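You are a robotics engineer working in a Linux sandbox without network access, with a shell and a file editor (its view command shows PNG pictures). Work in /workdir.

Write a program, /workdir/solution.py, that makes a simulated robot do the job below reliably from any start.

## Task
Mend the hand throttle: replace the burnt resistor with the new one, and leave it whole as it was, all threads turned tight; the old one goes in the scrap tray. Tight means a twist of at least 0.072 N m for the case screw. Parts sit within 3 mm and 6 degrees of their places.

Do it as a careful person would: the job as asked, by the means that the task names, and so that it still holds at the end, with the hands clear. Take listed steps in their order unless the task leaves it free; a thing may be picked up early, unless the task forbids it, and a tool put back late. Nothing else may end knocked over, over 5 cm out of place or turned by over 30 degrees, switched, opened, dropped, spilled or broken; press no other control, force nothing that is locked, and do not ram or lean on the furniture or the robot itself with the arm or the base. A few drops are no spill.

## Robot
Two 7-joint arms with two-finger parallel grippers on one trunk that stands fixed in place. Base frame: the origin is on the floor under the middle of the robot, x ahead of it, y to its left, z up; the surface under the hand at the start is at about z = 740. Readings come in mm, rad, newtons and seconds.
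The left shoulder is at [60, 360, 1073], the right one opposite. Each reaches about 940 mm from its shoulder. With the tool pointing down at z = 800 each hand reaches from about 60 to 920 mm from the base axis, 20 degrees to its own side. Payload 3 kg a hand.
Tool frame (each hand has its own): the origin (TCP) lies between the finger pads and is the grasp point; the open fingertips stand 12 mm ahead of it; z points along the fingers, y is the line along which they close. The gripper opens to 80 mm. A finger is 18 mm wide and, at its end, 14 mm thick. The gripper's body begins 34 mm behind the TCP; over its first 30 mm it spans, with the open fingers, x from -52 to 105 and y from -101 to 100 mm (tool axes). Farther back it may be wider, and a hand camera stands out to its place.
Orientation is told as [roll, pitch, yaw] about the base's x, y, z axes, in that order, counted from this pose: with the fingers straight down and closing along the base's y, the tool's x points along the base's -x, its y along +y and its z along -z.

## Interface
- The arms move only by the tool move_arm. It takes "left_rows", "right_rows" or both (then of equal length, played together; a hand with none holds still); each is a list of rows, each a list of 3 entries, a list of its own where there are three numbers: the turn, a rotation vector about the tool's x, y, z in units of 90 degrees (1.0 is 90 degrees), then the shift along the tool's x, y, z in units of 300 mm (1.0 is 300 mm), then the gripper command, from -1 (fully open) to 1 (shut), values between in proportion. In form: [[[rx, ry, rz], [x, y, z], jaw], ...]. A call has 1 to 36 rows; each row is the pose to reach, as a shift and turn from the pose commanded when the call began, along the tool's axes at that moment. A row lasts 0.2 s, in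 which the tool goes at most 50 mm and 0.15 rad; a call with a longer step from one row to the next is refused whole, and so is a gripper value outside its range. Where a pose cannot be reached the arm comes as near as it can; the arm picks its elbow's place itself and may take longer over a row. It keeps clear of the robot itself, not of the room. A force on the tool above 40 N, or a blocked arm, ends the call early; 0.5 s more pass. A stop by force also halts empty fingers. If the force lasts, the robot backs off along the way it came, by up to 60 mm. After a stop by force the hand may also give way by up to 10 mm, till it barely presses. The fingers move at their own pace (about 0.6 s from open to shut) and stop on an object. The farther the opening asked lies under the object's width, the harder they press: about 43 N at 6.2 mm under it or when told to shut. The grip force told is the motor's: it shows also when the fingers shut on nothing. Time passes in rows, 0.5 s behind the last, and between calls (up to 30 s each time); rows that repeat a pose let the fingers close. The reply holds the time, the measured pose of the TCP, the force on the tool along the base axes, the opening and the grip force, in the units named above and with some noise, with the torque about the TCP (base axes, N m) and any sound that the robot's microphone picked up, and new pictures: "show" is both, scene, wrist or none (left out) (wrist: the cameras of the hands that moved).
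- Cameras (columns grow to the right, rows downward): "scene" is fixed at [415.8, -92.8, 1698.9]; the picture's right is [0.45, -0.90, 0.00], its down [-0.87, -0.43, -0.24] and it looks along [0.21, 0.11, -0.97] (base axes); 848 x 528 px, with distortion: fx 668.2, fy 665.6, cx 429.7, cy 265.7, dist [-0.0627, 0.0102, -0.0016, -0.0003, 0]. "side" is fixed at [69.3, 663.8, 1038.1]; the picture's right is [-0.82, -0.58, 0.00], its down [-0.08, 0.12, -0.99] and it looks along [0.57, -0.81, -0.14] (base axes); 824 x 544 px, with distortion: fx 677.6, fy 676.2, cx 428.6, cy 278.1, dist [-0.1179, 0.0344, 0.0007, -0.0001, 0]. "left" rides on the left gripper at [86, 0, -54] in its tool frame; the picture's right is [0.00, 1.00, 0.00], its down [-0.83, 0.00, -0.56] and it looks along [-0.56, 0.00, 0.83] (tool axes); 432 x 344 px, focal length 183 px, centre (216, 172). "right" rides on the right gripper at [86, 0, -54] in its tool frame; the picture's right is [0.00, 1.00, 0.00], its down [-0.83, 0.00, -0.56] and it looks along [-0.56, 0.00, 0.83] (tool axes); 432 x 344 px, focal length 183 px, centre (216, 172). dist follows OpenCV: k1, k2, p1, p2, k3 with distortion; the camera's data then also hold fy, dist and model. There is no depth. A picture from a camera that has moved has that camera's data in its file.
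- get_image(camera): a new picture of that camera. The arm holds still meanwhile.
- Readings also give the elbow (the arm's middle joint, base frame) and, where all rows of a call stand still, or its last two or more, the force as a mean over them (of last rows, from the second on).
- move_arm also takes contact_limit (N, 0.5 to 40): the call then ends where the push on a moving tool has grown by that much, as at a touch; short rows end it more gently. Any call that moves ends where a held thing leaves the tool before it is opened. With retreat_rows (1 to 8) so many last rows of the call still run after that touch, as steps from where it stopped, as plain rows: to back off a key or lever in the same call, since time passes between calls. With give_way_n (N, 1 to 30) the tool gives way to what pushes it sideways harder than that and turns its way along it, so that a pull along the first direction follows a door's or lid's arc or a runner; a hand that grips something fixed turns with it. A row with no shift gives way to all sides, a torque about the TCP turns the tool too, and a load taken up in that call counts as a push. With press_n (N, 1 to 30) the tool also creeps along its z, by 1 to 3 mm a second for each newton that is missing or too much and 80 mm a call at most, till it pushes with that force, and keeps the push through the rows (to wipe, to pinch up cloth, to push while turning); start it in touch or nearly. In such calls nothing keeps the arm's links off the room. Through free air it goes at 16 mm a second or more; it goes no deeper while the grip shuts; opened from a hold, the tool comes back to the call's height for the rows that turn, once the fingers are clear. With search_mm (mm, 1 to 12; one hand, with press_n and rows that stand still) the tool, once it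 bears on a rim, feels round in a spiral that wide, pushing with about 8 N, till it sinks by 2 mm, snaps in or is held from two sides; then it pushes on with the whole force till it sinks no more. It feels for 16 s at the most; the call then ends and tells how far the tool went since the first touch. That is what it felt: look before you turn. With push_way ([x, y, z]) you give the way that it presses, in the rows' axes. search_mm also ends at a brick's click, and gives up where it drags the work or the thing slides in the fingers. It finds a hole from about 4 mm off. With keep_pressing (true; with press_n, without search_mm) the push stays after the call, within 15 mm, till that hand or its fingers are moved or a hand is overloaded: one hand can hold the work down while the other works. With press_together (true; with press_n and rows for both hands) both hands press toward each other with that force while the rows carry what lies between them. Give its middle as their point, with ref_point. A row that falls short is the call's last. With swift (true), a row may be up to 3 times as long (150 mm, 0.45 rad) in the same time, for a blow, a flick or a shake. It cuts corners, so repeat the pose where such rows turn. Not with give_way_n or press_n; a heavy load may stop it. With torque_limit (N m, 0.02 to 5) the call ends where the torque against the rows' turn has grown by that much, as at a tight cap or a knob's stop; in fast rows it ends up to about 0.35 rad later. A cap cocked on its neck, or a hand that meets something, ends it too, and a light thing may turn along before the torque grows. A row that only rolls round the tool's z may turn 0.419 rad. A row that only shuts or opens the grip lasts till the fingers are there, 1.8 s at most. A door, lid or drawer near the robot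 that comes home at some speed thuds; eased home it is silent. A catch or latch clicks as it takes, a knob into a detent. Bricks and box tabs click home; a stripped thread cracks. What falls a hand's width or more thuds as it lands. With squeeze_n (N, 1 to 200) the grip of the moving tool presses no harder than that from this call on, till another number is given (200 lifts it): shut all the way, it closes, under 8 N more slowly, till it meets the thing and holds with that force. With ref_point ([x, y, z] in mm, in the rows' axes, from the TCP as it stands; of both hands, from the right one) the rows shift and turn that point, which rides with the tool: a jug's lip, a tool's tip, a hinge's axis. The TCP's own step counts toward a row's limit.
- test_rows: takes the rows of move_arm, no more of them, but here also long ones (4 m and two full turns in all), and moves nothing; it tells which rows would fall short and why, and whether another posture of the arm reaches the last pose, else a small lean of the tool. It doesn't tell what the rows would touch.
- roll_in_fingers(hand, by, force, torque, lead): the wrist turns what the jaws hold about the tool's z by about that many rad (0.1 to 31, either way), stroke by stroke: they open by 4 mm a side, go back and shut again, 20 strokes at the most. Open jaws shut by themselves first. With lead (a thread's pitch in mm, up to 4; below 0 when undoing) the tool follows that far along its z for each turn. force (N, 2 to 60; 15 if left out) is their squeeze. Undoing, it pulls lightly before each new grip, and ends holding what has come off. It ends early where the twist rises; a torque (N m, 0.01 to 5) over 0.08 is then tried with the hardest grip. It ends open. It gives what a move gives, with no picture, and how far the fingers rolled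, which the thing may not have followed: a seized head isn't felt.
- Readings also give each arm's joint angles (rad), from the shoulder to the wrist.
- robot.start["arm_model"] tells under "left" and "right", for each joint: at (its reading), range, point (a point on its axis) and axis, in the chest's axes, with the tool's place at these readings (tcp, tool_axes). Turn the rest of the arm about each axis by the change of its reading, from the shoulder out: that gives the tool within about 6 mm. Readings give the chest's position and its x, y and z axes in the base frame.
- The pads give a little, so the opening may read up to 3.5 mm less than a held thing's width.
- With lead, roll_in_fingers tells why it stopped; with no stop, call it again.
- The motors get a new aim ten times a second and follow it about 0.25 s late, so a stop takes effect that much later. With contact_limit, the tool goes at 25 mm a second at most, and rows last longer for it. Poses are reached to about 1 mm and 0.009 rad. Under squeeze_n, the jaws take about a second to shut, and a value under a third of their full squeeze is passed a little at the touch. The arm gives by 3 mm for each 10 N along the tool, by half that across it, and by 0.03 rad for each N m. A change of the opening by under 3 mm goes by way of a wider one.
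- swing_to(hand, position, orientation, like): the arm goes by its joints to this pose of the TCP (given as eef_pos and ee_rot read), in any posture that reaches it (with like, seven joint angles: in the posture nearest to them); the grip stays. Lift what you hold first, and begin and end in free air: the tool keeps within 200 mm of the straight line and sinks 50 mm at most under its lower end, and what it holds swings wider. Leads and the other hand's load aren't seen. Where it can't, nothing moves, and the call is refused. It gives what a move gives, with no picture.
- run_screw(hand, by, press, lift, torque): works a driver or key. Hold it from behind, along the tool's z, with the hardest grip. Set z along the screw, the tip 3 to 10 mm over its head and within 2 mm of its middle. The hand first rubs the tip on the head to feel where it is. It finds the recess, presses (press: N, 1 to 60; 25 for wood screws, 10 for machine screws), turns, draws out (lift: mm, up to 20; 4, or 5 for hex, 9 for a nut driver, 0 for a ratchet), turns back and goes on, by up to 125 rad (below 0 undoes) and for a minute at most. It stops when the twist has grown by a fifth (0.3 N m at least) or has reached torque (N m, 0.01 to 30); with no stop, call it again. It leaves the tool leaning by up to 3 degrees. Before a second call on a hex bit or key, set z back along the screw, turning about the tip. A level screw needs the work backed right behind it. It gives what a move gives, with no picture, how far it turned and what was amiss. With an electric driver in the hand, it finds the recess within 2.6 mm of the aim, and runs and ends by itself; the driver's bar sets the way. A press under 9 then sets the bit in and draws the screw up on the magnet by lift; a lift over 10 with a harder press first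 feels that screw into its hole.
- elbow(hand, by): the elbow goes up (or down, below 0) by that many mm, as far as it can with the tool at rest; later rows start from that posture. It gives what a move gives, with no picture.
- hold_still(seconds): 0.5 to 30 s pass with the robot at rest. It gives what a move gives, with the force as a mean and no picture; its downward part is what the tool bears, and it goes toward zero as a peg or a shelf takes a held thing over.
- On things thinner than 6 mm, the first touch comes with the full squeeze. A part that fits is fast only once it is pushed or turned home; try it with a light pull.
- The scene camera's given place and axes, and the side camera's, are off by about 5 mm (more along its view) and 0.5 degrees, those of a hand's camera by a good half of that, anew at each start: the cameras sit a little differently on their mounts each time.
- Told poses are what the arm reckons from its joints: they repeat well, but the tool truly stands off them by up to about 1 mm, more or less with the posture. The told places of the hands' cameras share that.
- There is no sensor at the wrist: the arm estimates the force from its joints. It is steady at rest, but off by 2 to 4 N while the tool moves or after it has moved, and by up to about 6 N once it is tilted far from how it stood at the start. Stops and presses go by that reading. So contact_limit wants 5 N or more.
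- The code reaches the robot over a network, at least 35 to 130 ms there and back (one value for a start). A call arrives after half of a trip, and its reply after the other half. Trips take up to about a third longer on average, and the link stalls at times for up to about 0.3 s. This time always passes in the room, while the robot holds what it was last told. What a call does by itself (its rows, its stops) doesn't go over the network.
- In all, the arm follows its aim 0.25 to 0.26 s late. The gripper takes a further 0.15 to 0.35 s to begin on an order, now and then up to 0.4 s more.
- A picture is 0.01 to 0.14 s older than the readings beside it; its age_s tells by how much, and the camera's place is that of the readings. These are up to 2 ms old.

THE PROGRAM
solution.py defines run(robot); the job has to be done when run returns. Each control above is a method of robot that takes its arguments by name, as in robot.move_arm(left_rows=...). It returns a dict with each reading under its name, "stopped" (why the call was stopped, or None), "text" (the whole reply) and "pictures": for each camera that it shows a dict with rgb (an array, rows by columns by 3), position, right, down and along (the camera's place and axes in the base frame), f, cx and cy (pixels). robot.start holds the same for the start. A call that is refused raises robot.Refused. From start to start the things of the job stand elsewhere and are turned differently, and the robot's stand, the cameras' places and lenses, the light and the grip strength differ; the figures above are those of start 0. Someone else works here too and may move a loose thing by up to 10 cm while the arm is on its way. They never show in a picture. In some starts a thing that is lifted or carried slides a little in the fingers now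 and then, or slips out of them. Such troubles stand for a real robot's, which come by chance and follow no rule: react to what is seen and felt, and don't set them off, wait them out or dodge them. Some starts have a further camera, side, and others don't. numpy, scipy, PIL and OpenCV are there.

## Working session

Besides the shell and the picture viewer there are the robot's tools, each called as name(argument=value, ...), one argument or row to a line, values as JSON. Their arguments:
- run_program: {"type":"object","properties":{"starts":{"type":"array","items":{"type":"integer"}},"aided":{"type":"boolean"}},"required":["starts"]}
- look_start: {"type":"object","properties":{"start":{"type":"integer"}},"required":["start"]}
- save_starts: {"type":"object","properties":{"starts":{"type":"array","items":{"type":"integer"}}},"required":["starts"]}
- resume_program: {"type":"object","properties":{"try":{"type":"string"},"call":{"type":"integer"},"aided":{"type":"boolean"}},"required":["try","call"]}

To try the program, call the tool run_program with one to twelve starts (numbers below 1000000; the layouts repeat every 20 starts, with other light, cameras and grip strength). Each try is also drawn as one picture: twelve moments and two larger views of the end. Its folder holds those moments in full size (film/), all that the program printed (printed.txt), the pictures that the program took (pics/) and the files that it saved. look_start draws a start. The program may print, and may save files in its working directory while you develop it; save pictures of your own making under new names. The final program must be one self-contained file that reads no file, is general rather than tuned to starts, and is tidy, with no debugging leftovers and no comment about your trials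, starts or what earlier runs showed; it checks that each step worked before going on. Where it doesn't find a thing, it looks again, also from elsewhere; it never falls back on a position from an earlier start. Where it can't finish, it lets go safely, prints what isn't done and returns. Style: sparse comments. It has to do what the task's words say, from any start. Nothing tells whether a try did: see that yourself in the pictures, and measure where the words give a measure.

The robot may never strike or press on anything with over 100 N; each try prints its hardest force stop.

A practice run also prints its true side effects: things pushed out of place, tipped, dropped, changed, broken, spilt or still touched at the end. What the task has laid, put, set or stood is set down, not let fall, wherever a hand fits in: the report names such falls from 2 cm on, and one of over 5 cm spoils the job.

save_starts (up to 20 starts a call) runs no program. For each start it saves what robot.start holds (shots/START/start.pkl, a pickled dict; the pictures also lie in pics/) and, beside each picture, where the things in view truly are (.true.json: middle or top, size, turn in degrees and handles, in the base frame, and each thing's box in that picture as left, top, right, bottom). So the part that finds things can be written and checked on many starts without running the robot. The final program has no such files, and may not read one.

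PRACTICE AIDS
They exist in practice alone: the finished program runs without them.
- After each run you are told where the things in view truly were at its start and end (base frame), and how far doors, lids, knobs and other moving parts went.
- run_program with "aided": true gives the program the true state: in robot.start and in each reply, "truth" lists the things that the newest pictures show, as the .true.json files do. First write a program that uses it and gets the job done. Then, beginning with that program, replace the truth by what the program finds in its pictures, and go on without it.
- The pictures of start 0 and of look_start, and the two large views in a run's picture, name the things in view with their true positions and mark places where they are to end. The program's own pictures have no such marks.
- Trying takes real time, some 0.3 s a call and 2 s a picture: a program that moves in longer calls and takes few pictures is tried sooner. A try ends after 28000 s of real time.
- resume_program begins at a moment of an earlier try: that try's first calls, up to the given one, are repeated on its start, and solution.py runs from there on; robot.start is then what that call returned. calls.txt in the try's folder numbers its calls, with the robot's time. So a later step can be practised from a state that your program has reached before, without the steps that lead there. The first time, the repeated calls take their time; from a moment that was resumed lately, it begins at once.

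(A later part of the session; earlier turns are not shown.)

```bash
cd /workdir; cat src/s5_job.py
```

```text
class Bench:
    """The two arms, and what they have seen of the things on the board."""

    def __init__(self, robot):
        self.robot = robot
        readings = dict(robot.start)
        self.posts = []
        self.arms = self.left, self.right = [Arm(robot, readings, self.posts, side) for side in ("left", "right")]
        self.case = None
        self.seen = {}
        self.views = []

    def use(self, arm):
        (self.right if arm is self.left else self.left).park()
        if abs(arm.read("joint angles")[2]) > 0.4:
            arm.park()
        return arm

    def find_throttle(self):
        arm = self.use(self.left)
        pictures = self.robot.start["pictures"]
        views = [View(pictures[name], BOARD_TOP) for name in ("left", "right", "scene") if name in pictures]
        for lookout in (None, (560, 150), (700, 0), (420, 0), (560, -150)):
            if lookout:
                views = [arm.look_at(lookout, height=300, ahead=0)]
            places = [place for view in views for place in spot(view, THROTTLE, (600, 0), 450, count=1)]
            for pose, _ in sorted(places, key=lambda place: -place[1]):
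                view = arm.look_at(pose(THROTTLE.middle), height=150)
                for pose, _ in spot(view, THROTTLE, pose.p, 150, count=1):
                    pose, match = fit([view], THROTTLE.pieces, pose, (15, 15, 15, 0, 0, 15), (10, 6, 3, 2))
                    if match > 0.6:
                        self.case = pose
                        return
        raise Trouble("the throttle was not found")

    def calibrate(self, arm):
        """Feels the height of the cover, then works out the camera's mounting from views all round."""
        self.use(arm)
        arm.open_on_the_way(0)
        target = self.case * downward((-12, -30, COVER_TOP + TIP))
        arm.travel(target.raised(20))
        rise = arm.touch(target, doubt=8)
        if abs(rise) > 9:
            raise Trouble("the throttle was not felt where it was seen")
        rise += self.case.p[2]
        arm.floor += rise
        arm.aim = arm.aim.raised(-rise)
        self.case = self.case.raised(-self.case.p[2])
        arm.go(arm.aim.raised(20))
        for _ in range(3):
            views = [arm.look_at(self.case(THROTTLE.middle), self.case.yaw + arm.sign * yaw, height, ahead, arm.sign * aside)
                     for yaw, height, ahead, aside in CALIBRATION_VIEWS]
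            pose, match = fit(views, THROTTLE.pieces, self.case, (15, 15, 0, 0, 0, 15), (10, 6, 3, 2, 2), arm.trim)
            if match > 0.7:
                self.case = pose
                return
            arm.trim[:] = 0
            self.find_case(arm, THROTTLE)
        raise Trouble(f"the {arm.side} camera could not be set up")

    def see_case(self, arm, part, height=85, yaw=-10):
        """Measures where the open or closed case lies now. Returns whether it was recognised."""
        view = arm.look_at(self.case(THROTTLE.middle), self.case.yaw + yaw, height)
        pose, match = fit([view], part.pieces, self.case, reach=(8, 4, 2))
        if match < 0.5:
            places = [place for place, _ in spot(view, part, self.case.p, 130, count=2)]
            for place in sorted(places, key=lambda place: length(place.p - self.case.p))[:1]:
                pose, match = fit([view], part.pieces, place, reach=(8, 4, 2))
                match -= 0.1
        if match >= 0.5:
            self.case = pose
        return match >= 0.5

    def find_case(self, arm, part):
        for height, yaw in ((85, -10), (110, -50 * arm.sign), (200, 0)):
            if self.see_case(arm, part, height, yaw):
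                return
        raise Trouble(f"the {part.name} was not found")

    def overview(self, arm, side, ahead=10):
        return arm.look_at(self.case((0, side, 0)), self.case.yaw, 200, ahead)

    def find_driver(self, arm):
        """The pose of the screwdriver where it stands upright, if it does."""
        for side in (280, 200, 380, 100):
            for guess, _ in spot(self.overview(arm, side, 40), DRIVER, self.case((0, side, 0)), 180, count=2):
                views = [arm.look_at(guess.p, self.case.yaw + yaw, 150, ahead=25) for yaw in (-90, 0)]
                pose, match = fit(views, DRIVER.pieces[-1:], guess, (20, 20, 12, 0, 0, 0), (12, 6, 3, 3))
                if match > 0.4:
                    self.posts[:] = [pose]
                    return pose
        return None

    def guesses(self, part):
        """Rough places of a part: where it was last, then from one lookout after another."""
        if part in self.seen:
            yield self.seen[part]
        for side, ahead in ((-150, -15), (110, -15), (-110, -55), (130, 40), (-300, 10), (280, 0), (0, -55)):
            view = self.overview(self.use(self.right if side < 0 else self.left), side, ahead)
            for pose, score in spot(view, part, self.case((0, side, 0)), 330, count=2):
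                if score > 0.5 and self.may_lie(part, pose):
                    yield pose

    def may_lie(self, part, pose):
        on_board = inside(WORK_AREA, self.case.inverse([pose.p]))[0] and -8 < pose.p[2] - part.rest < 35
        return on_board and distance_to(pose, self.posts) > 45

    def over_case(self, point, margin=0.0):
        return inside(OUTLINE, self.case.inverse([point]), margin)[0]

    def at_home(self, part, pose):
        if not part.home:
            return False
        offset = (self.case * part.home).inverse * pose
        slope = np.degrees(np.arcsin(abs(pose.R[2, 0]))) if part.period == 180 else offset.lean
        return length(offset.p) < 3.5 and slope < 6 and abs(wrap(offset.yaw, part.period)) < 20

    def explain(self, views, part, guess):
        """The best fit near a guess, with the benefit of the doubt for lying flat or in its own place."""
        pose, match = fit(views, part.pieces, guess, part.slack)
        fits = [(pose, match)]
        if not self.over_case(pose(part.middle)):
            flat, match = fit(views, part.pieces, part.flat(pose), (8, 8, 0, 0, 0, 8))
            fits.append((flat, match + 0.1))
        elif part.home:
            home = self.case * part.home
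            homely, match = fit(views, part.pieces, home, (1.5, 1.5, 1, 0, 0, 15 if part is TRIGGER else 2), (4, 2))
            if length(homely.p - home.p) < 2.5:
                fits.append((level(home.p, homely.yaw), match + 0.2))
        return best((pose, match * self.may_lie(part, pose)) for pose, match in fits)

    def short_of_leaflet(self, point):
        return self.case(np.minimum(self.case.inverse(point), (95, np.inf, np.inf)))

    def measure(self, arm, part, guess):
        """The pose of a part at or near the guess and how well it matches, from two pictures close by."""
        if part is COVER and length((guess.p - self.case.p)[:2]) < 50:
            self.see_case(arm, THROTTLE)
        elif part.home and (self.over_case(guess.p, 60) or part is not BURNT and arm.spare(downward(self.case.p)) > -80):
            self.find_case(arm, CASE)
        for _ in range(3):
            point = self.short_of_leaflet(guess(part.middle))
            self.views = [arm.look_at(point, self.case.yaw - 10 - extra * arm.sign, part.viewing_height, 15) for extra in (90, 0)]
            pose, match = self.explain(self.views, part, guess)
            if match < 0.8:
                roughs = [rough for height in part.heights for rough, _ in spot(self.views[1], part, guess.p, 150, part.rest + height, 2)]
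                pose, match = best([(pose, match)] + [self.explain(self.views, part, rough) for rough in roughs])
            if match < 0.45 or length((pose.p - guess.p)[:2]) < 30:
                break
            guess = pose
        return pose, match

    def arms_for(self, tool):
        """The arms that reach a tool pose, the left one first unless it has to stretch."""
        arms = sorted(self.arms, key=lambda arm: -min(arm.spare(tool), 25))
        return arms[:1] + [arm for arm in arms[1:] if arm.spare(tool) > 15]

    def locate(self, part, liked, trusted=True):
        """Finds a part, if possible with one of the liked arms. Returns the arm that saw it and its pose.

        A fair match will do where the part is trusted to be, or once every other guess has been tried.
        """
        expected, sightings = [self.seen[part]] if trusted and part in self.seen else [], []

        def second_thoughts():
            for pose, _ in sorted(sightings, key=lambda sighting: -sighting[1])[:2]:
                expected.append(pose)
                yield pose

        fresh = (guess for guess in self.guesses(part) if distance_to(guess, [pose for pose, _ in sightings]) > 12)
        for guess in chain(fresh, second_thoughts()):
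            able = self.arms_for(downward(guess(part.middle) + TIP * UP))
            arm = self.use(next((arm for arm in liked if arm in able), able[0]))
            pose, match = self.measure(arm, part, guess)
            stray = distance_to(pose, expected)
            if match > (0.52 if stray < 12 else 0.62 if stray < 60 else part.sure_match):
                self.seen[part] = pose
                return arm, pose
            sightings.append((pose, match))
        raise Trouble(f"the {part.name} was not found")

    def footprints(self, but):
        """The pieces of the other parts where they were last seen."""
        return [pose(corners) for part, pose in self.seen.items() if part is not but for corners, _ in part.pieces]

    def clutter(self, part, pose):
        """Points on top of whatever stands near a part that has just been measured."""
        points = ground(pose.p, 66, 3)
        points = points[bare_board(self.views, points, self.footprints(part), part.swollen(pose)) == 0]
        points = points[~inside(OUTLINE, self.case.inverse(points), 3)]
        return np.vstack([points + 20 * UP, self.case(CASE_TOPS)])

    def rooms(self, views, part, pose):
        """Places with room for a part and the fingers, the handiest first."""
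        taken = self.footprints(part) + [self.case(corners) for corners, _ in CASE.pieces]
        room = clearance(views, self.case.p, taken, None if self.at_home(part, pose) else part.swollen(pose))
        fingers = [grip.tool(prism(rectangle(-9, 9, -grip.width / 2 - 20, grip.width / 2 + 20), 0)) for grip in part.grips]
        hull = cv2.convexHull(np.vstack([part.corners, *fingers])[:, :2].astype(np.float32))[:, 0]
        shape = ground((0, 0), 100, 8).reshape(-1, 3)
        shape = np.vstack([shape[inside(hull, shape)], prism(hull, 0)])
        places = ground(self.case.p, 320, 10).reshape(-1, 3) + part.rest * UP
        options = []
        for extra in (0, -30, 30, -60, 60, -90, 90):
            turned = level((0, 0, 0), pose.yaw + extra)
            gap = room(places[:, None] + turned(shape)).min(1)
            cost = np.linalg.norm(places - pose.p, axis=1) + abs(extra) + 8 * np.maximum(0, 25 - gap)
            options += [(cost[k], turned.shifted(places[k])) for k in np.flatnonzero(gap > 6)]
        return [place for _, place in sorted(options, key=lambda option: option[0])]

    def free_place(self, arm, part, pose, held, taker):
        """Where an arm can lay a part down so that the taker reaches it too, clear of the leaflet and the screwdriver."""
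        side = float(np.clip(self.case.inverse(pose.p)[1] + 100 * arm.sign, -150, 150))
        views = [arm.look_at(self.case((30, side / 2, 0)), self.case.yaw - 60 * arm.sign, 150)]
        for side, ahead, spare, leeway in ((side, -20, 40, 0), (-side / 2, -50, 25, 5), (side, 50, 10, 15)):
            views.append(self.overview(arm, side, ahead))
            for place in self.rooms(views, part, pose):
                tool = place * held.inverse
                clear = self.case.inverse(tool.p)[0] < 60 + leeway and distance_to(tool, self.posts) > 155 - leeway
                if clear and arm.reaches(tool) and taker.spare(downward(tool.p)) > spare:
                    return place
        raise Trouble(f"there is no room to lay the {part.name} down")
```

```bash
cd /workdir; cat src/s6_parts.py; cat dev/tail.py
```

```text
class Handling(Bench):
    """Picking parts up and putting them where they belong."""

    def __init__(self, robot):
        super().__init__(robot)
        self.refuge = self.hole = None

    def grips(self, arm, part, pose, grips, clutter=None):
        """The ways in which an arm can hold a part at a pose, each with a cost for awkwardness."""
        if part.period == 180:
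            pose = Pose(pose.p, turn((0, 0, pose.yaw)) @ turn((0, -np.degrees(np.arcsin(pose.R[2, 0])), 0)))
        options = []
        for (rank, grip), flip, pitch in product(enumerate(grips), (0, 180), (0, -8, 8, -16, 16, -24, 24)):
            for roll in (0, -13, 13) if grip in BY_THE_SIDES else (0,):
                middle = (0, 0, TIP - 3 * (part is not COVER) - 7 * (part is COVER))
                tool = pose * grip.tool * level(middle, flip) * Pose(R=turn((roll, pitch, 0))) * Pose(np.negative(middle))
                reach = (grip.width + MARGIN) / 2 + 14
                tool = tool.raised(max(0.0, 1.2 - tool(prism(rectangle(-9, 9, -reach, reach), TIP))[:, 2].min()))
                palm = tool(PALM)
                posts = np.reshape([tool.inverse(post.p) for post in self.posts], (-1, 3))
                if palm[:, 2].min() < 25 or inside(PALM[:, :2], posts, 19).any() or arm.spare(tool) < 2 or abs(arm.winding(tool)) > 145:
                    continue
                cost = 3 * rank + flip / 30 + abs(pitch) + abs(roll) / 2 + 2 * max(0, 12 - arm.spare(tool))
                cost += 0.3 * max(0, self.case.inverse(palm)[:, 0].max() - 185) + 0.5 * max(0, abs(arm.winding(tool)) - 115)
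                if clutter is not None:
                    x, y, z = tool.inverse(clutter).T
                    gap = np.max([abs(x) - 9, abs(y) - reach, grip.width / 2 - abs(y), 3 * (z - TIP)], 0).min()
                    cost += 12 * max(0, 3 - gap)
                options.append((cost, Grip(tool, grip.width, grip.fitting)))
        return options

    def choose_grip(self, arm, part, pose, failed):
        options = self.grips(arm, part, pose, part.grips, self.clutter(part, pose) if part.period == 180 else None)
        if not options:
            raise Trouble(f"the {part.name} is out of reach")

        def cost(option):
            offsets = [option[1].tool.inverse * tool for tool in failed]
            repeats = sum(length(offset.p) < 6 and abs(wrap(offset.yaw, 180)) < 30 for offset in offsets)
            return option[0] + 25 * repeats + 20 * (part is NEW and not option[1].fitting)

        return min(options, key=cost)[1]

    def pick(self, arm, part, pose, grip):
        """Grips a part and lifts it to the carrying height."""
        arm.pinch(grip.tool, grip.width)
        arm.load, arm.held = part, part.in_hand(grip.tool, pose)
        arm.held.p[[0, 2]] += (arm.pose.inverse * grip.tool).p[[0, 2]]
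        arm.go(arm.aim.raised(max(CARRY - pose(part.corners)[:, 2].min(), 10)), pace=7)

    def has_slid(self, arm, view):
        """Whether the part is seen to have slid in the fingers; if so, its hold is measured anew."""
        model = [(arm.held(corners), colour) for corners, colour in arm.load.pieces]
        _, unmoved = fit([view], model, view.tool, (1.5, 1, 1.5, 0, 1.5, 1), (2,))
        if unmoved > 0.75:
            return False
        pose, match = best(fit([view], model, view.tool.nudged((0, 0, 0, 0, pitch, 0)), (3, 1, 8, 1, 12, 3)) for pitch in (0, -12, 12))
        held = view.tool.inverse * pose * arm.held
        moved = np.linalg.norm(held(arm.load.corners) - arm.held(arm.load.corners), axis=1).max()
        if match < max(0.6, unmoved + 0.2) or moved < 3:
            return False
        arm.held = held
        return True

    def carry(self, arm, place):
        """Takes the held part to above a place. Returns the view from there."""
        tool = place * arm.held.inverse
        arm.travel(tool.raised(max(CARRY - place(arm.load.corners)[:, 2].min(), 10)), 0, pace=30)
        return arm.look()

    def lower(self, arm, place, stages=(8,), press=0.0, doubt=2.0):
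        """Lowers the held part to the place. Returns whether it got there."""
        tool = place * arm.held.inverse
        for height in stages:
            if arm.feel(arm.steer(tool.raised(height))) > 2:
                return False
            if arm.load is TRIGGER and self.has_slid(arm, arm.look()):
                return False
        short = arm.feel(arm.steer(tool.raised(-press)), expected=press + 1.5)
        if short > 0.7:
            arm.move(arm.aim.raised(arm.pose.p[2] - arm.aim.p[2]))
        return short < press + doubt

    def set_down(self, arm, place, **how):
        if self.has_slid(arm, self.carry(arm, place)):
            self.carry(arm, place)
        if not self.lower(arm, place, **how):
            raise Miss(f"the {arm.load.name} did not go all the way down")
        self.release(arm)

    def release(self, arm):
        if arm.load:
            self.seen[arm.load] = arm.pose * arm.held
        arm.let_go()

    def recover(self, arm):
        """Empties the hand after a miss."""
        try:
            if arm.holds():
                self.set_down(arm, self.refuge, stages=(), press=3, doubt=30)
                return
        except Miss:
            pass
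        self.release(arm)

    def sits(self, arm, part, pose):
        """Whether a part is seen in its place, and is felt to be all the way down."""
        if not self.at_home(part, pose):
            return False
        for point, opening, flat in part.probes:
            for pitch in (0, -8, -16):
                target = downward(self.case(point) - flat * np.radians(pitch) * UP, self.case.yaw, (0, pitch)) * Pose(-TIP * UP)
                if arm.spare(target) > 6:
                    break
            arm.open_on_the_way(opening)
            arm.travel(target.raised(14), 55)
            rise = arm.touch(target, doubt=6)
            arm.go(target.raised(20))
            if abs(rise) > 1.5:
                return False
        return True

    def handle(self, arm, part, pose, arms, deliver, failed, lifted=None):
        """Picks a part up and delivers it, or lays it on the board if this arm or this grip will not do for that."""
        if self.at_home(part, pose):
            pose = self.case * part.home
        grip = self.choose_grip(arm, part, pose, failed)
        direct = deliver and arm in arms and (part in (BURNT, FALLEN) or grip.fitting and part.lies_on_board(pose))
        stays = direct and (part is FALLEN or part.lies_on_board(pose))
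        self.refuge = pose if stays else self.free_place(arm, part, pose, part.in_hand(grip.tool, pose), arms[0])
        try:
            failed.append(grip.tool)
            self.pick(arm, part, pose, grip)
            failed.clear()
            if lifted and not lifted(arm, pose):
                return
            if direct:
                deliver(arm)
            else:
                self.set_down(arm, self.refuge, press=1.5, doubt=4)
        except Miss:
            self.recover(arm)

    def bring(self, part, arms, arrived, deliver=None, lifted=None):
        """Moves a part until it has arrived: by deliver with one of the arms, or else onto the board."""
        failed = []
        for _ in range(8):
            arm, pose = self.locate(part, arms, trusted=not failed)
            if arrived(arm, pose):
                return
            self.handle(arm, part, pose, arms, deliver, failed, lifted)
        raise Trouble(f"the {part.name} would not go where it belongs")

    def home_arms(self, part):
        return self.arms_for(self.case * part.home * part.grips[0].tool)

    def put_back(self, part, **how):
        self.bring(part, self.home_arms(part), lambda arm, pose: self.sits(arm, part, pose),
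                   lambda arm: self.set_down(arm, self.case * part.home, **how))

    def set_trigger(self, shell):
        """Turns the trigger on its pin to its rest, by shutting the fingers on its blade there."""
        arm = self.use(self.home_arms(TRIGGER)[0])
        self.find_case(arm, shell)
        for angle in (0, -8, 0, 8, 0):
            try:
                arm.pinch(self.case * PIVOT * level((0, 0, 0), angle) * BLADE_PINCH, TRIGGER.grips[0].width, 13)
                done = angle == 0
            except Miss:
                done = False
            arm.let_go()
            if done:
                return
        raise Trouble("the trigger could not be set straight")

    def take_trigger_out(self):
        self.set_trigger(CASE)
        self.seen[TRIGGER] = self.case * PIVOT
        self.bring(TRIGGER, self.home_arms(TRIGGER), lambda arm, pose: TRIGGER.lies_on_board(pose))

    def see_tray(self, views):
        """Measures where the tray lies now. Returns whether it was recognised."""
        guesses = [self.seen[TRAY]] + [pose for pose, _ in spot(views[-1], TRAY, self.seen[TRAY].p, 170, count=1)]
        pose, match = best(fit(views, TRAY.pieces, guess, TRAY.slack, (10, 5, 2)) for guess in guesses)
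        if match > 0.5:
            self.seen[TRAY] = pose
        return match > 0.5

    def scrap_burnt(self):
        arms = [self.right, self.left]

        def arrived(arm, pose):
            if self.over_case(pose.p) or not self.see_tray(self.views):
                return False
            return bool(np.all(abs(self.seen[TRAY].inverse(pose.p)) < (47, 35, 17)))

        def deliver(arm):
            for _ in range(3):
                tray = self.seen[TRAY]
                place = level(tray((0, 0, TRAY_FLOOR + BURNT.rest)), (arm.aim * arm.held).yaw)
                if not arm.reaches(place * arm.held.inverse):
                    break
                view = self.carry(arm, place)
                view.hide([view.tool(arm.held(BURNT.corners))])
                if not self.see_tray([view]):
                    break
                if length(self.seen[TRAY].p - tray.p) < 6:
                    if self.lower(arm, place, press=3, doubt=4):
                        return self.release(arm)
                    break
            self.recover(arm)
            find_tray()

        def find_tray():
            _, tray = self.locate(TRAY, [self.right, self.left])
            arms[:] = sorted(self.arms_for(downward(tray.p + 20 * UP)), key=lambda arm: arm.sign)

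        find_tray()
        self.seen[BURNT] = self.case * SEAT
        self.bring(BURNT, arms, arrived, deliver)

    def fit_new(self):
        def deliver(arm):
            seat = self.case * SEAT
            seat = seat.raised(STOP_TOP + 0.3 - (seat * BY_THE_ENDS.tool)((0, 0, TIP))[2])
            options = self.grips(arm, NEW, seat, [BY_THE_ENDS])
            if not options:
                raise Miss("the cradle is out of reach")
            tool = min(options, key=lambda option: option[0])[1].tool
            self.has_slid(arm, self.carry(arm, Pose(seat.p, tool.R @ arm.held.R)))
            for shift in (0, 1.3, -1.3):
                place = Pose(seat((shift, 0, 0)), tool.R @ arm.held.R)
                self.carry(arm, place)
                if self.lower(arm, place, (9,), 0, 3.2):
                    return self.release(arm)
            raise Miss("the new resistor did not go between its stops")

        self.bring(NEW, self.home_arms(NEW), lambda arm, pose: self.sits(arm, NEW, pose), deliver)


# ---- development logging (not part of the final program) ----
import pickle as _pickle, sys as _sys, traceback as _tb
np.set_printoptions(precision=2, suppress=True, linewidth=200)
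_LOG = open("log.txt", "w"); _S = {"n": 0, "truth": [], "views": [], "t": 0}
def _log(*a):
    print(*a, file=_LOG, flush=True)
def _fmt(P):
    a = Rotation.from_matrix(P.R).as_euler("xyz", degrees=True)
    return "%s r%.1f p%.1f y%.2f" % (P.p, a[0], a[1], a[2])
def _who(n=2, k=3):
    f = _sys._getframe(n); out = []
    while f and len(out) < k:
        if not f.f_code.co_name.startswith(("_", "<")): out.append(f.f_code.co_name)
        f = f.f_back
    return "<".join(out)
class _Robot:
    def __init__(s, r): s._r = r; s.start = r.start; s.Refused = r.Refused
    def __getattr__(s, name):
        def _f(**kw):
            r = getattr(s._r, name)(**kw); _S["n"] += 1
            if r.get("truth") is not None and name == "get_image": _S["truth"] = r["truth"]
            if name == "get_image": return r
            side = kw.get("hand") or ("left" if "left_rows" in kw else "right")
            ex = [l[:330] for l in r["text"].split("\n") if not l.startswith(("clock", "left_", "right_", "chest", "left joints", "right joints"))]
            _S["t"] = r["clock"]
            _log("#%d %.1f %s %s p%s rot%s F%s op%.1f gf%.0f q3 %.2f q7 %.2f %s" % (_S["n"], r["clock"], side[0], _who(2, 5), np.array(r[side + "_eef_pos"]) - (0, 0, 746), np.degrees(r[side + "_ee_rot"]).round(1), np.array(r[side + "_force"]), r[side + "_opening"], r[side + "_grip_force"], r[side + "_joint angles"][2], r[side + "_joint angles"][6], ex or ""))
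            return r
        return _f
_look = Arm.look
def _look2(self):
    v = _look(self); v.n = _S["n"]; v.truth = _S["truth"]
    _S["views"].append(dict(n=v.n, side=self.side, floor=self.floor, trim=self.trim.copy(), p=v.tool.p, R=v.tool.R, op=self.opening, truth=v.truth, who=_who(2, 4), cam={k: x for k, x in v.picture.items() if k != "rgb"}))
    cv2.imwrite("v%03d.png" % v.n, v.picture["rgb"][:, :, ::-1]); _pickle.dump(_S["views"], open("views.pkl", "wb"))
    _log("VIEW %d %s" % (v.n, _who(2, 4)), "; ".join("%s %s y%s t%s" % (t["name"].split()[-1] if "resistor" not in t["name"] else t["name"].split()[0], [int(c) for c in t["centre"]], int(t["yaw"]), t.get("tilt")) for t in v.truth if "centre" in t and not any(w in t["name"] for w in ("leaflet", "board"))))
    return v
Arm.look = _look2
_fit = fit
def fit(views, model, pose, *a, **k):
    P, m = _fit(views, model, pose, *a, **k)
    name = [p.name for p in globals().values() if isinstance(p, Part) and p.pieces is model]
    d = pose.inverse * P
    _log("  FIT", _who(2, 2), name, [getattr(v, "n", 0) for v in views], _fmt(P), "m%.2f" % m, "delta", _fmt(d), k.get("trim", ""))
    return P, m
_spot = spot
def spot(views, part, *a, **k):
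    r = _spot(views, part, *a, **k)
    _log("  SPOT", _who(2, 2), part.name, [(p.p[:2].round().tolist(), round(p.yaw), round(s, 2)) for p, s in r])
    return r
def _wrap(cls, name):
    f = getattr(cls, name)
    def _g(self, *a, **k):
        try:
            r = f(self, *a, **k)
        except Trouble as e:
            _log("  TROUBLE", name, e); raise
        _log("  =", name, *[x.name for x in a if isinstance(x, Part)], "%.2f" % r if isinstance(r, float) else _fmt(r) if isinstance(r, Pose) else r if isinstance(r, (bool, np.bool_, str)) else "%s %s w%.0f" % (r.tool.p, attitude(r.tool).round(), r.width) if isinstance(r, Grip) else "%s m%.2f" % (_fmt(r[0]), r[1]) if isinstance(r, tuple) and isinstance(r[0], Pose) else "", "t=%.0f #%d" % (_S["t"], _S["n"]))
        return r
    setattr(cls, name, _g)
for _n in ("feel", "touch", "pinch"): _wrap(Arm, _n)
for _c in Job.__mro__[:-1]:
  for _n, _f in list(vars(_c).items()):
    if callable(_f) and not _n.startswith("_") and _n not in ("use", "guesses", "arms_for", "home_arms", "screw_arm", "over_screw", "over_case", "may_lie", "overview", "at_home", "locate", "carry", "straddle", "grips", "clutter", "explain", "steps", "hover", "release", "find_case", "rooms") and not _n.endswith("_grips"): _wrap(_c, _n)
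_run = run
def run(robot):
    try:
        _run(_Robot(robot))
    except Exception:
        _log(_tb.format_exc()); print(_tb.format_exc()[-400:])
```

resume_program(
  try="runs/023_start24",
  call=519,
  aided=true,
)

```text
start 24: the program ran to its end; ended at 1146 s after 59 calls; force stops 0; side effects: none; picture: runs/029_start24/film.png
truly, at the start (base frame, mm): new resistor middle [617.0, 191.0, 752.0], turned -88.0 degrees; wiper trigger middle [675.0, 91.0, 760.0], turned -90.0 degrees; throttle cover middle [655.0, 71.0, 767.0], turned -90.0 degrees; case screw middle [677.0, 111.0, 771.0], turned -90.0 degrees; case screw middle [603.0, 42.0, 771.0], turned -90.0 degrees; scrap tray inside top [630.0, -210.0, 750.0], turned -90.0 degrees; stubby screwdriver middle [658.0, 371.0, 794.0], turned 76.0 degrees; scrap tray middle [630.0, -210.0, 757.0], turned -90.0 degrees; throttle work board middle [640.0, 75.0, 760.0], turned -90.0 degrees; throttle case middle [649.0, 71.0, 757.0], turned -90.0 degrees
truly, at the end (base frame, mm): wiper trigger middle [675.0, 92.0, 760.0], turned -96.0 degrees; throttle cover middle [654.0, 72.0, 767.0], turned -92.0 degrees; case screw middle [677.0, 112.0, 771.0], turned 125.0 degrees; case screw middle [601.0, 45.0, 771.0], turned 178.0 degrees; burnt resistor middle [633.0, -210.0, 757.0], turned -90.0 degrees; scrap tray inside top [631.0, -208.0, 750.0], turned -90.0 degrees; stubby screwdriver middle [663.0, 363.0, 794.0], turned -121.0 degrees; scrap tray middle [631.0, -208.0, 757.0], turned -90.0 degrees
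[]
```

```bash
cd /workdir; ls runs/029_start24 runs/029_start24/film | head -60; cut -c1-260 runs/029_start24/log.txt | grep -v "FIT" | head -150
```

```text
runs/029_start24:
calls.txt
film
film.png
log.txt
pics
printed.txt
solution.py
v002.png
v004.png
v006.png
v008.png
v010.png
v013.png
v016.png
v018.png
v020.png
v035.png
v044.png
v046.png
v054.png
v056.png
v058.png
views.pkl

runs/029_start24/film:
00_1027s.png
01_1027s.png
02_1082s.png
03_1082s.png
04_1082s.png
05_1082s.png
06_1140s.png
07_1140s.png
08_1140s.png
09_1140s.png
10_1146s.png
11_1146s.png
#1 1031.1 l call<play<move<go<travel p[678.9  67.4  87.2] rot[ -0.2   0.  -12.2] F[ 0.6  1.  -1.6] op79.6 gf0 q3 0.12 q7 0.29 
VIEW 2 look_at<see_case<find_case<tighten_with_driver new [710, 75, 760] y-92 t25; trigger [675, 92, 760] y-95 t2; cover [654, 72, 767] y-92 t0; screw [677, 112, 771] y125 t0; screw [601, 45, 771] y-169 t0; burnt [633, -210, 757] y-90 t13; case [648, 72, 757] 
  = see_case throttle True t=1031 #2
#3 1033.8 l call<play<move<go<travel p[689.9 357.  200.6] rot[-0.1 -0.1 -2.6] F[ 0.7 -0.4 -2.9] op79.6 gf0 q3 0.01 q7 -0.04 
VIEW 4 look_at<overview<find_driver<tighten_with_driver trigger [675, 92, 760] y-95 t2; cover [654, 72, 767] y-92 t0; screw [677, 112, 771] y125 t0; screw [601, 45, 771] y-169 t0; burnt [633, -210, 757] y-90 t13; screwdriver [536, 159, 760] y13 t78; case [648,
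  SPOT find_driver<tighten_with_driver screwdriver []
#5 1034.9 l call<play<move<go<travel p[686.8 277.8 200.7] rot[ 0.2 -0.1 -2.2] F[ 1.2  1.6 -1.9] op79.6 gf0 q3 0.04 q7 0.11 
VIEW 6 look_at<overview<find_driver<tighten_with_driver trigger [675, 92, 760] y-95 t2; cover [654, 72, 767] y-92 t0; screw [677, 112, 771] y125 t0; screw [601, 45, 771] y-169 t0; burnt [633, -210, 757] y-90 t13; screwdriver [536, 159, 760] y13 t78; case [648,
  SPOT find_driver<tighten_with_driver screwdriver []
#7 1036.4 l call<play<move<go<travel p[693.3 456.8 199.7] rot[-0.2  0.  -2.3] F[ 1.7 -0.2 -0.3] op79.6 gf0 q3 -0.04 q7 -0.21 
VIEW 8 look_at<overview<find_driver<tighten_with_driver trigger [675, 92, 760] y-95 t2; cover [654, 72, 767] y-92 t0; screw [677, 112, 771] y125 t0; screw [601, 45, 771] y-169 t0; burnt [633, -210, 757] y-90 t13; tray [631, -208, 757] y-90 t0; screwdriver [536
  SPOT find_driver<tighten_with_driver screwdriver []
#9 1038.5 l call<play<move<go<travel p[682.4 177.7 200.1] rot[ 0.2 -0.1 -2.2] F[ 1.6  1.4 -2.6] op79.6 gf0 q3 0.08 q7 0.28 
VIEW 10 look_at<overview<find_driver<tighten_with_driver trigger [675, 92, 760] y-95 t2; cover [654, 72, 767] y-92 t0; screw [677, 112, 771] y125 t0; screw [601, 45, 771] y-169 t0; burnt [633, -210, 757] y-90 t13; case [648, 72, 757] y-92 t0; screwdriver [536,
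  SPOT find_driver<tighten_with_driver screwdriver []
  = find_driver  t=1038 #10
#11 1042.0 l call<play<move<go<travel p[421.6 389.8 250.2] rot[-0.1  0.2  0. ] F[ 1.8  1.  -1.1] op79.6 gf0 q3 -0.09 q7 -0.04 
#12 1044.7 r call<play<move<go<travel p[617.1 -69.8 200.9] rot[-0.1 -0.1 -2.2] F[ 0.4 -1.1 -0.6] op79.6 gf0 q3 0.29 q7 0.61 
VIEW 13 look_at<overview<guesses<locate trigger [675, 92, 760] y-95 t2; cover [654, 72, 767] y-92 t0; screw [677, 112, 771] y125 t0; screw [601, 45, 771] y-169 t0; burnt [633, -210, 757] y-90 t13; tray [631, -208, 757] y-90 t0; case [648, 72, 757] y-92 t0; scr
  SPOT guesses<locate fallen screwdriver []
#14 1049.2 r call<play<move<go<travel p[ 420.5 -389.9  250.9] rot[0.1 0.  0. ] F[ 1.5  0.5 -0.7] op79.6 gf0 q3 -0.00 q7 -0.08 
#15 1052.3 l call<play<move<go<travel p[627.7 189.6 200.5] rot[ 0.  -0.2 -2.2] F[ 2.7  1.1 -1.1] op79.6 gf0 q3 0.11 q7 0.28 
VIEW 16 look_at<overview<guesses<locate trigger [675, 92, 760] y-95 t2; cover [654, 72, 767] y-92 t0; screw [677, 112, 771] y125 t0; screw [601, 45, 771] y-169 t0; burnt [633, -210, 757] y-90 t13; screwdriver [536, 159, 760] y13 t78; case [648, 72, 757] y-92 t
  SPOT guesses<locate fallen screwdriver [([511.0, 154.0], 7, 0.63)]
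  = short_of_leaflet  t=1052 #16
#17 1057.0 l call<play<move<go<travel p[532.6 141.8  91.2] rot[   0.1    0.1 -102.4] F[ 1.1  1.5 -1.1] op79.6 gf0 q3 0.28 q7 -1.21 
VIEW 18 look_at<measure<locate<tighten_with_driver trigger [675, 92, 760] y-95 t2; cover [654, 72, 767] y-92 t0; screw [677, 112, 771] y125 t0; screw [601, 45, 771] y-169 t0; burnt [633, -210, 757] y-90 t13; screwdriver [536, 159, 760] y13 t78; case [648, 72, 
#19 1060.0 l call<play<move<go<travel p[551.6 153.8  90. ] rot[ -0.3  -0.2 -12.3] F[ 1.  -0.6 -2.2] op79.6 gf0 q3 0.00 q7 0.18 
VIEW 20 look_at<measure<locate<tighten_with_driver trigger [675, 92, 760] y-95 t2; cover [654, 72, 767] y-92 t0; screw [677, 112, 771] y125 t0; screw [601, 45, 771] y-169 t0; burnt [633, -210, 757] y-90 t13; screwdriver [536, 159, 760] y13 t78; case [648, 72, 
  = measure fallen screwdriver [510.87 153.54  17.  ] r0.0 p0.0 y6.39 m0.92 t=1060 #20
  = choose_grip fallen screwdriver [510.87 153.54  17.  ] [   3.  -24. -174.] w32 t=1060 #20
#21 1065.6 l call<play<move<go<travel p[498.9 152.   44.6] rot[   0.1   24.2 -173.6] F[ 2.9  0.2 -2.7] op39.6 gf0 q3 -0.15 q7 -0.98 
#22 1066.3 l call<play<move<go<pinch p[504.5 152.3  31.2] rot[   0.    24.1 -173.6] F[ 3.5  1.5 -0.6] op39.6 gf0 q3 -0.14 q7 -0.93 
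#23 1068.3 l call<play<move<feel<pinch p[511.1 154.2  17.2] rot[   0.    24.1 -173.6] F[2.9 1.  0.4] op39.6 gf0 q3 -0.13 q7 -0.87 
  = feel 0.09 t=1068 #23
#24 1069.5 l call<play<grip<pinch<pick p[511.1 154.2  17.3] rot[   0.    24.1 -173.6] F[3.6 1.5 0.4] op31.3 gf31 q3 -0.13 q7 -0.87 
  = pinch  t=1070 #24
#25 1071.0 l call<play<move<go<pick p[511.  153.7  48.7] rot[   0.    24.  -173.6] F[ 2.8  1.  -3.8] op31.3 gf31 q3 -0.15 q7 -1.07 
  = pick fallen screwdriver  t=1071 #25
#26 1074.4 l call<play<move<go<travel p[655.  290.3  82.8] rot[ -0.2 -27.1 -92. ] F[ 2.2  0.8 -1.7] op31.3 gf31 q3 0.76 q7 -1.68 
#27 1075.6 l call<play<grip<swing_upright<handle p[654.8 290.4  83.2] rot[ -0.1 -27.  -92.1] F[ 2.2  1.4 -2. ] op31.6 gf10 q3 0.76 q7 -1.68 
#28 1079.4 l call<play<move<go<swing_upright p[657.5 345.7  83. ] rot[  0.   -0.1 -92. ] F[ 1.3 -0.8 -3.3] op31.3 gf8 q3 0.43 q7 -1.33 
#29 1080.7 l call<play<grip<swing_upright<handle p[657.7 345.7  82.5] rot[ -0.1  -0.1 -92.3] F[ 1.7 -0.6 -2.8] op31.0 gf30 q3 0.43 q7 -1.33 
#30 1081.6 l call<play<move<go<swing_upright p[655.7 290.5  82.6] rot[ -0.1   0.  -92.2] F[ 1.3  1.8 -2.4] op31.0 gf31 q3 0.43 q7 -1.24 
  = swing_upright  t=1082 #30
  = handle fallen screwdriver  t=1082 #30
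#31 1084.8 l call<play<move<go<travel p[632.4 174.6  97.8] rot[-0.1  0.  -2.5] F[ 0.7  2.  -2.7] op31.0 gf30 q3 0.18 q7 0.37 
#32 1088.0 l call<play<move<feel<gauge_driver p[633.1 174.6  76.2] rot[-0.1  0.  -2.1] F[ 1.4  0.7 -1.4] op31.0 gf30 q3 0.17 q7 0.38 ["stopped in row 13 (left hand): the force on the tool changed by as much as was asked; the commanded pose now lies on the row'
#33 1089.2 l call<play<move<feel<gauge_driver p[633.1 174.6  76.2] rot[-0.1  0.  -2.1] F[ 0.7  0.7 -0.9] op31.0 gf30 q3 0.17 q7 0.38 ["stopped in row 3 (left hand): the force on the tool changed by as much as was asked; the commanded pose now lies on the row's
  = feel 12.15 t=1089 #33
#34 1090.2 l call<play<move<go<travel p[632.9 173.9 100.4] rot[-0.1  0.  -2.1] F[ 2.2  0.7 -3.2] op31.0 gf30 q3 0.18 q7 0.37 
VIEW 35 gauge_driver<drive<tighten_with_driver<run trigger [675, 92, 760] y-95 t2; cover [654, 72, 767] y-92 t0; screw [677, 112, 771] y125 t0; screw [601, 45, 771] y-169 t0; burnt [633, -210, 757] y-90 t13; screwdriver [636, 170, 818] y-84 t83; case [648, 72,
  = find_tip  t=1090 #35
  = gauge_driver  t=1090 #35
#36 1092.1 l call<play<move<go<travel p[596.2  47.3 128.8] rot[ 0.   0.  -2.1] F[ 1.6  2.5 -0.3] op31.0 gf30 q3 0.22 q7 0.59 
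#37 1094.0 l call<play<move<feel<drive p[595.7  46.  115.3] rot[-0.1  0.  -2.1] F[ 2.2  0.1 -2.3] op31.0 gf30 q3 0.22 q7 0.60 
  = feel 0.15 t=1094 #37
#38 1113.2 l call<tool<drive<tighten_with_driver<run p[598.8  45.5 105.8] rot[ -0.2   1.2 -11.7] F[ 2.4  1.2 -1.5] op31.0 gf31 q3 0.24 q7 0.43 ['turned: 0.087', 'stopped: the twist has grown']
#39 1114.0 l call<play<move<go<drive p[599.5  46.  120.9] rot[ -0.3   1.3 -11.7] F[ 0.4 -0.5 -3.5] op31.0 gf30 q3 0.25 q7 0.43 
  = drive True t=1114 #39
#40 1115.8 l call<play<move<go<travel p[628.  174.5 100.2] rot[ 0.   0.2 -2.5] F[ 2.5  1.  -1.5] op31.0 gf30 q3 0.17 q7 0.36 
#41 1119.2 l call<play<move<feel<gauge_driver p[628.4 173.7  76.3] rot[ 0.   0.2 -2.5] F[ 1.1  2.3 -2.2] op31.0 gf30 q3 0.16 q7 0.37 ["stopped in row 14 (left hand): the force on the tool changed by as much as was asked; the commanded pose now lies on the row'
#42 1120.4 l call<play<move<feel<gauge_driver p[628.5 173.6  76.3] rot[ 0.   0.2 -2.5] F[ 0.1  2.  -1.9] op31.0 gf30 q3 0.16 q7 0.37 ["stopped in row 3 (left hand): the force on the tool changed by as much as was asked; the commanded pose now lies on the row's
  = feel 10.10 t=1120 #42
#43 1121.3 l call<play<move<go<travel p[628.  174.1  99.8] rot[ 0.   0.2 -2.5] F[ 1.4  1.7 -3.8] op31.0 gf30 q3 0.17 q7 0.36 
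VIEW 44 gauge_driver<return_driver<tighten_with_driver<run trigger [675, 92, 760] y-96 t2; cover [654, 72, 767] y-92 t0; screw [677, 112, 771] y125 t0; screw [601, 45, 771] y177 t0; burnt [633, -210, 757] y-90 t13; screwdriver [631, 170, 818] y-87 t83; case [6
  = find_tip  t=1121 #44
  = gauge_driver  t=1121 #44
#45 1123.9 l call<play<move<go<travel p[653.2 369.4 135.8] rot[-0.2  0.2 -2.2] F[ 2.1 -0.2 -2.7] op31.0 gf30 q3 0.10 q7 -0.02 
VIEW 46 return_driver<tighten_with_driver<run<run trigger [675, 92, 760] y-96 t2; cover [654, 72, 767] y-92 t0; screw [677, 112, 771] y125 t0; screw [601, 45, 771] y177 t0; burnt [633, -210, 757] y-90 t13; screwdriver [657, 365, 854] y-86 t83; case [647, 72, 7
  = find_tip  t=1124 #46
  = see_hole  t=1124 #46
#47 1124.8 l call<play<move<go<return_driver p[659.6 367.4 132.7] rot[-0.4  3.8 -2.2] F[ 0.6  0.1 -1.7] op31.0 gf30 q3 0.10 q7 -0.01 
#48 1127.1 l call<play<move<feel<lower p[660.5 367.4 114.5] rot[-0.4  3.7 -2.2] F[ 2.4 -0.2 -0.7] op31.0 gf30 q3 0.10 q7 -0.01 
  = feel 0.03 t=1127 #48
#49 1128.9 l call<play<move<feel<lower p[660.6 367.2 101.1] rot[-0.4  3.7 -2.2] F[1.3 1.  0. ] op31.0 gf30 q3 0.09 q7 -0.01 
  = feel -0.36 t=1129 #49
#50 1131.8 l call<play<move<feel<lower p[659.9 367.   76.9] rot[-0.4  3.3 -2.2] F[ 2.1  1.2 -1.5] op31.0 gf30 q3 0.09 q7 -0.01 
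  = feel 0.43 t=1132 #50
  = lower True t=1132 #50
#51 1133.0 l call<play<grip<let_go<return_driver p[659.9 366.9  76. ] rot[-0.4  3.8 -2.2] F[ 1.   0.3 -2.2] op51.0 gf0 q3 0.09 q7 -0.01 
#52 1134.5 l call<play<move<go<let_go p[663.1 367.  121.8] rot[-0.4  3.8 -2.2] F[ 2.3 -0.6 -3.7] op51.0 gf0 q3 0.10 q7 -0.01 
  = return_driver  t=1134 #52
#53 1135.8 l call<play<move<go<travel p[689.5 357.1 199.8] rot[-0.1 -0.1 -2.6] F[ 0.6  0.1 -0.4] op80.0 gf0 q3 0.11 q7 -0.01 
VIEW 54 look_at<overview<find_driver<tighten_with_driver trigger [675, 92, 760] y-96 t2; cover [654, 72, 767] y-92 t0; screw [677, 112, 771] y125 t0; screw [601, 45, 771] y178 t0; burnt [633, -210, 757] y-90 t13; screwdriver [663, 363, 794] y-121 t83; case [64
  SPOT find_driver<tighten_with_driver screwdriver [([668.0, 366.0], 0, 0.71), ([687.0, 371.0], 0, 0.51)]
#55 1139.7 l call<play<move<go<travel p[666.6 341.2 149.4] rot[  0.1   0.2 -92.1] F[ 1.4 -0.3 -2. ] op80.0 gf0 q3 0.31 q7 -1.45 
VIEW 56 look_at<find_driver<tighten_with_driver<run trigger [675, 92, 760] y-96 t2; cover [654, 72, 767] y-92 t0; screw [677, 112, 771] y125 t0; screw [601, 45, 771] y178 t0; burnt [633, -210, 757] y-90 t13; screwdriver [663, 363, 794] y-121 t83; case [647, 72
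#57 1142.7 l call<play<move<go<travel p[692.8 364.8 150.3] rot[ 0.2  0.  -2.1] F[ 1.   0.  -1.2] op80.0 gf0 q3 0.03 q7 -0.03 
VIEW 58 look_at<find_driver<tighten_with_driver<run trigger [675, 92, 760] y-96 t2; cover [654, 72, 767] y-92 t0; screw [677, 112, 771] y125 t0; screw [601, 45, 771] y178 t0; burnt [633, -210, 757] y-90 t13; screwdriver [663, 363, 794] y-121 t83; case [647, 72
  = find_driver [665.98 367.79  75.22] r0.0 p0.0 y0.00 t=1143 #58
  = tighten_with_driver  t=1143 #58
#59 1146.2 l call<play<move<go<travel p[420.9 389.9 249.4] rot[ 0.  -0.1  0. ] F[ 2.6  0.1 -0.9] op80.0 gf0 q3 0.02 q7 -0.09 
  = clear_hands  t=1146 #59
```

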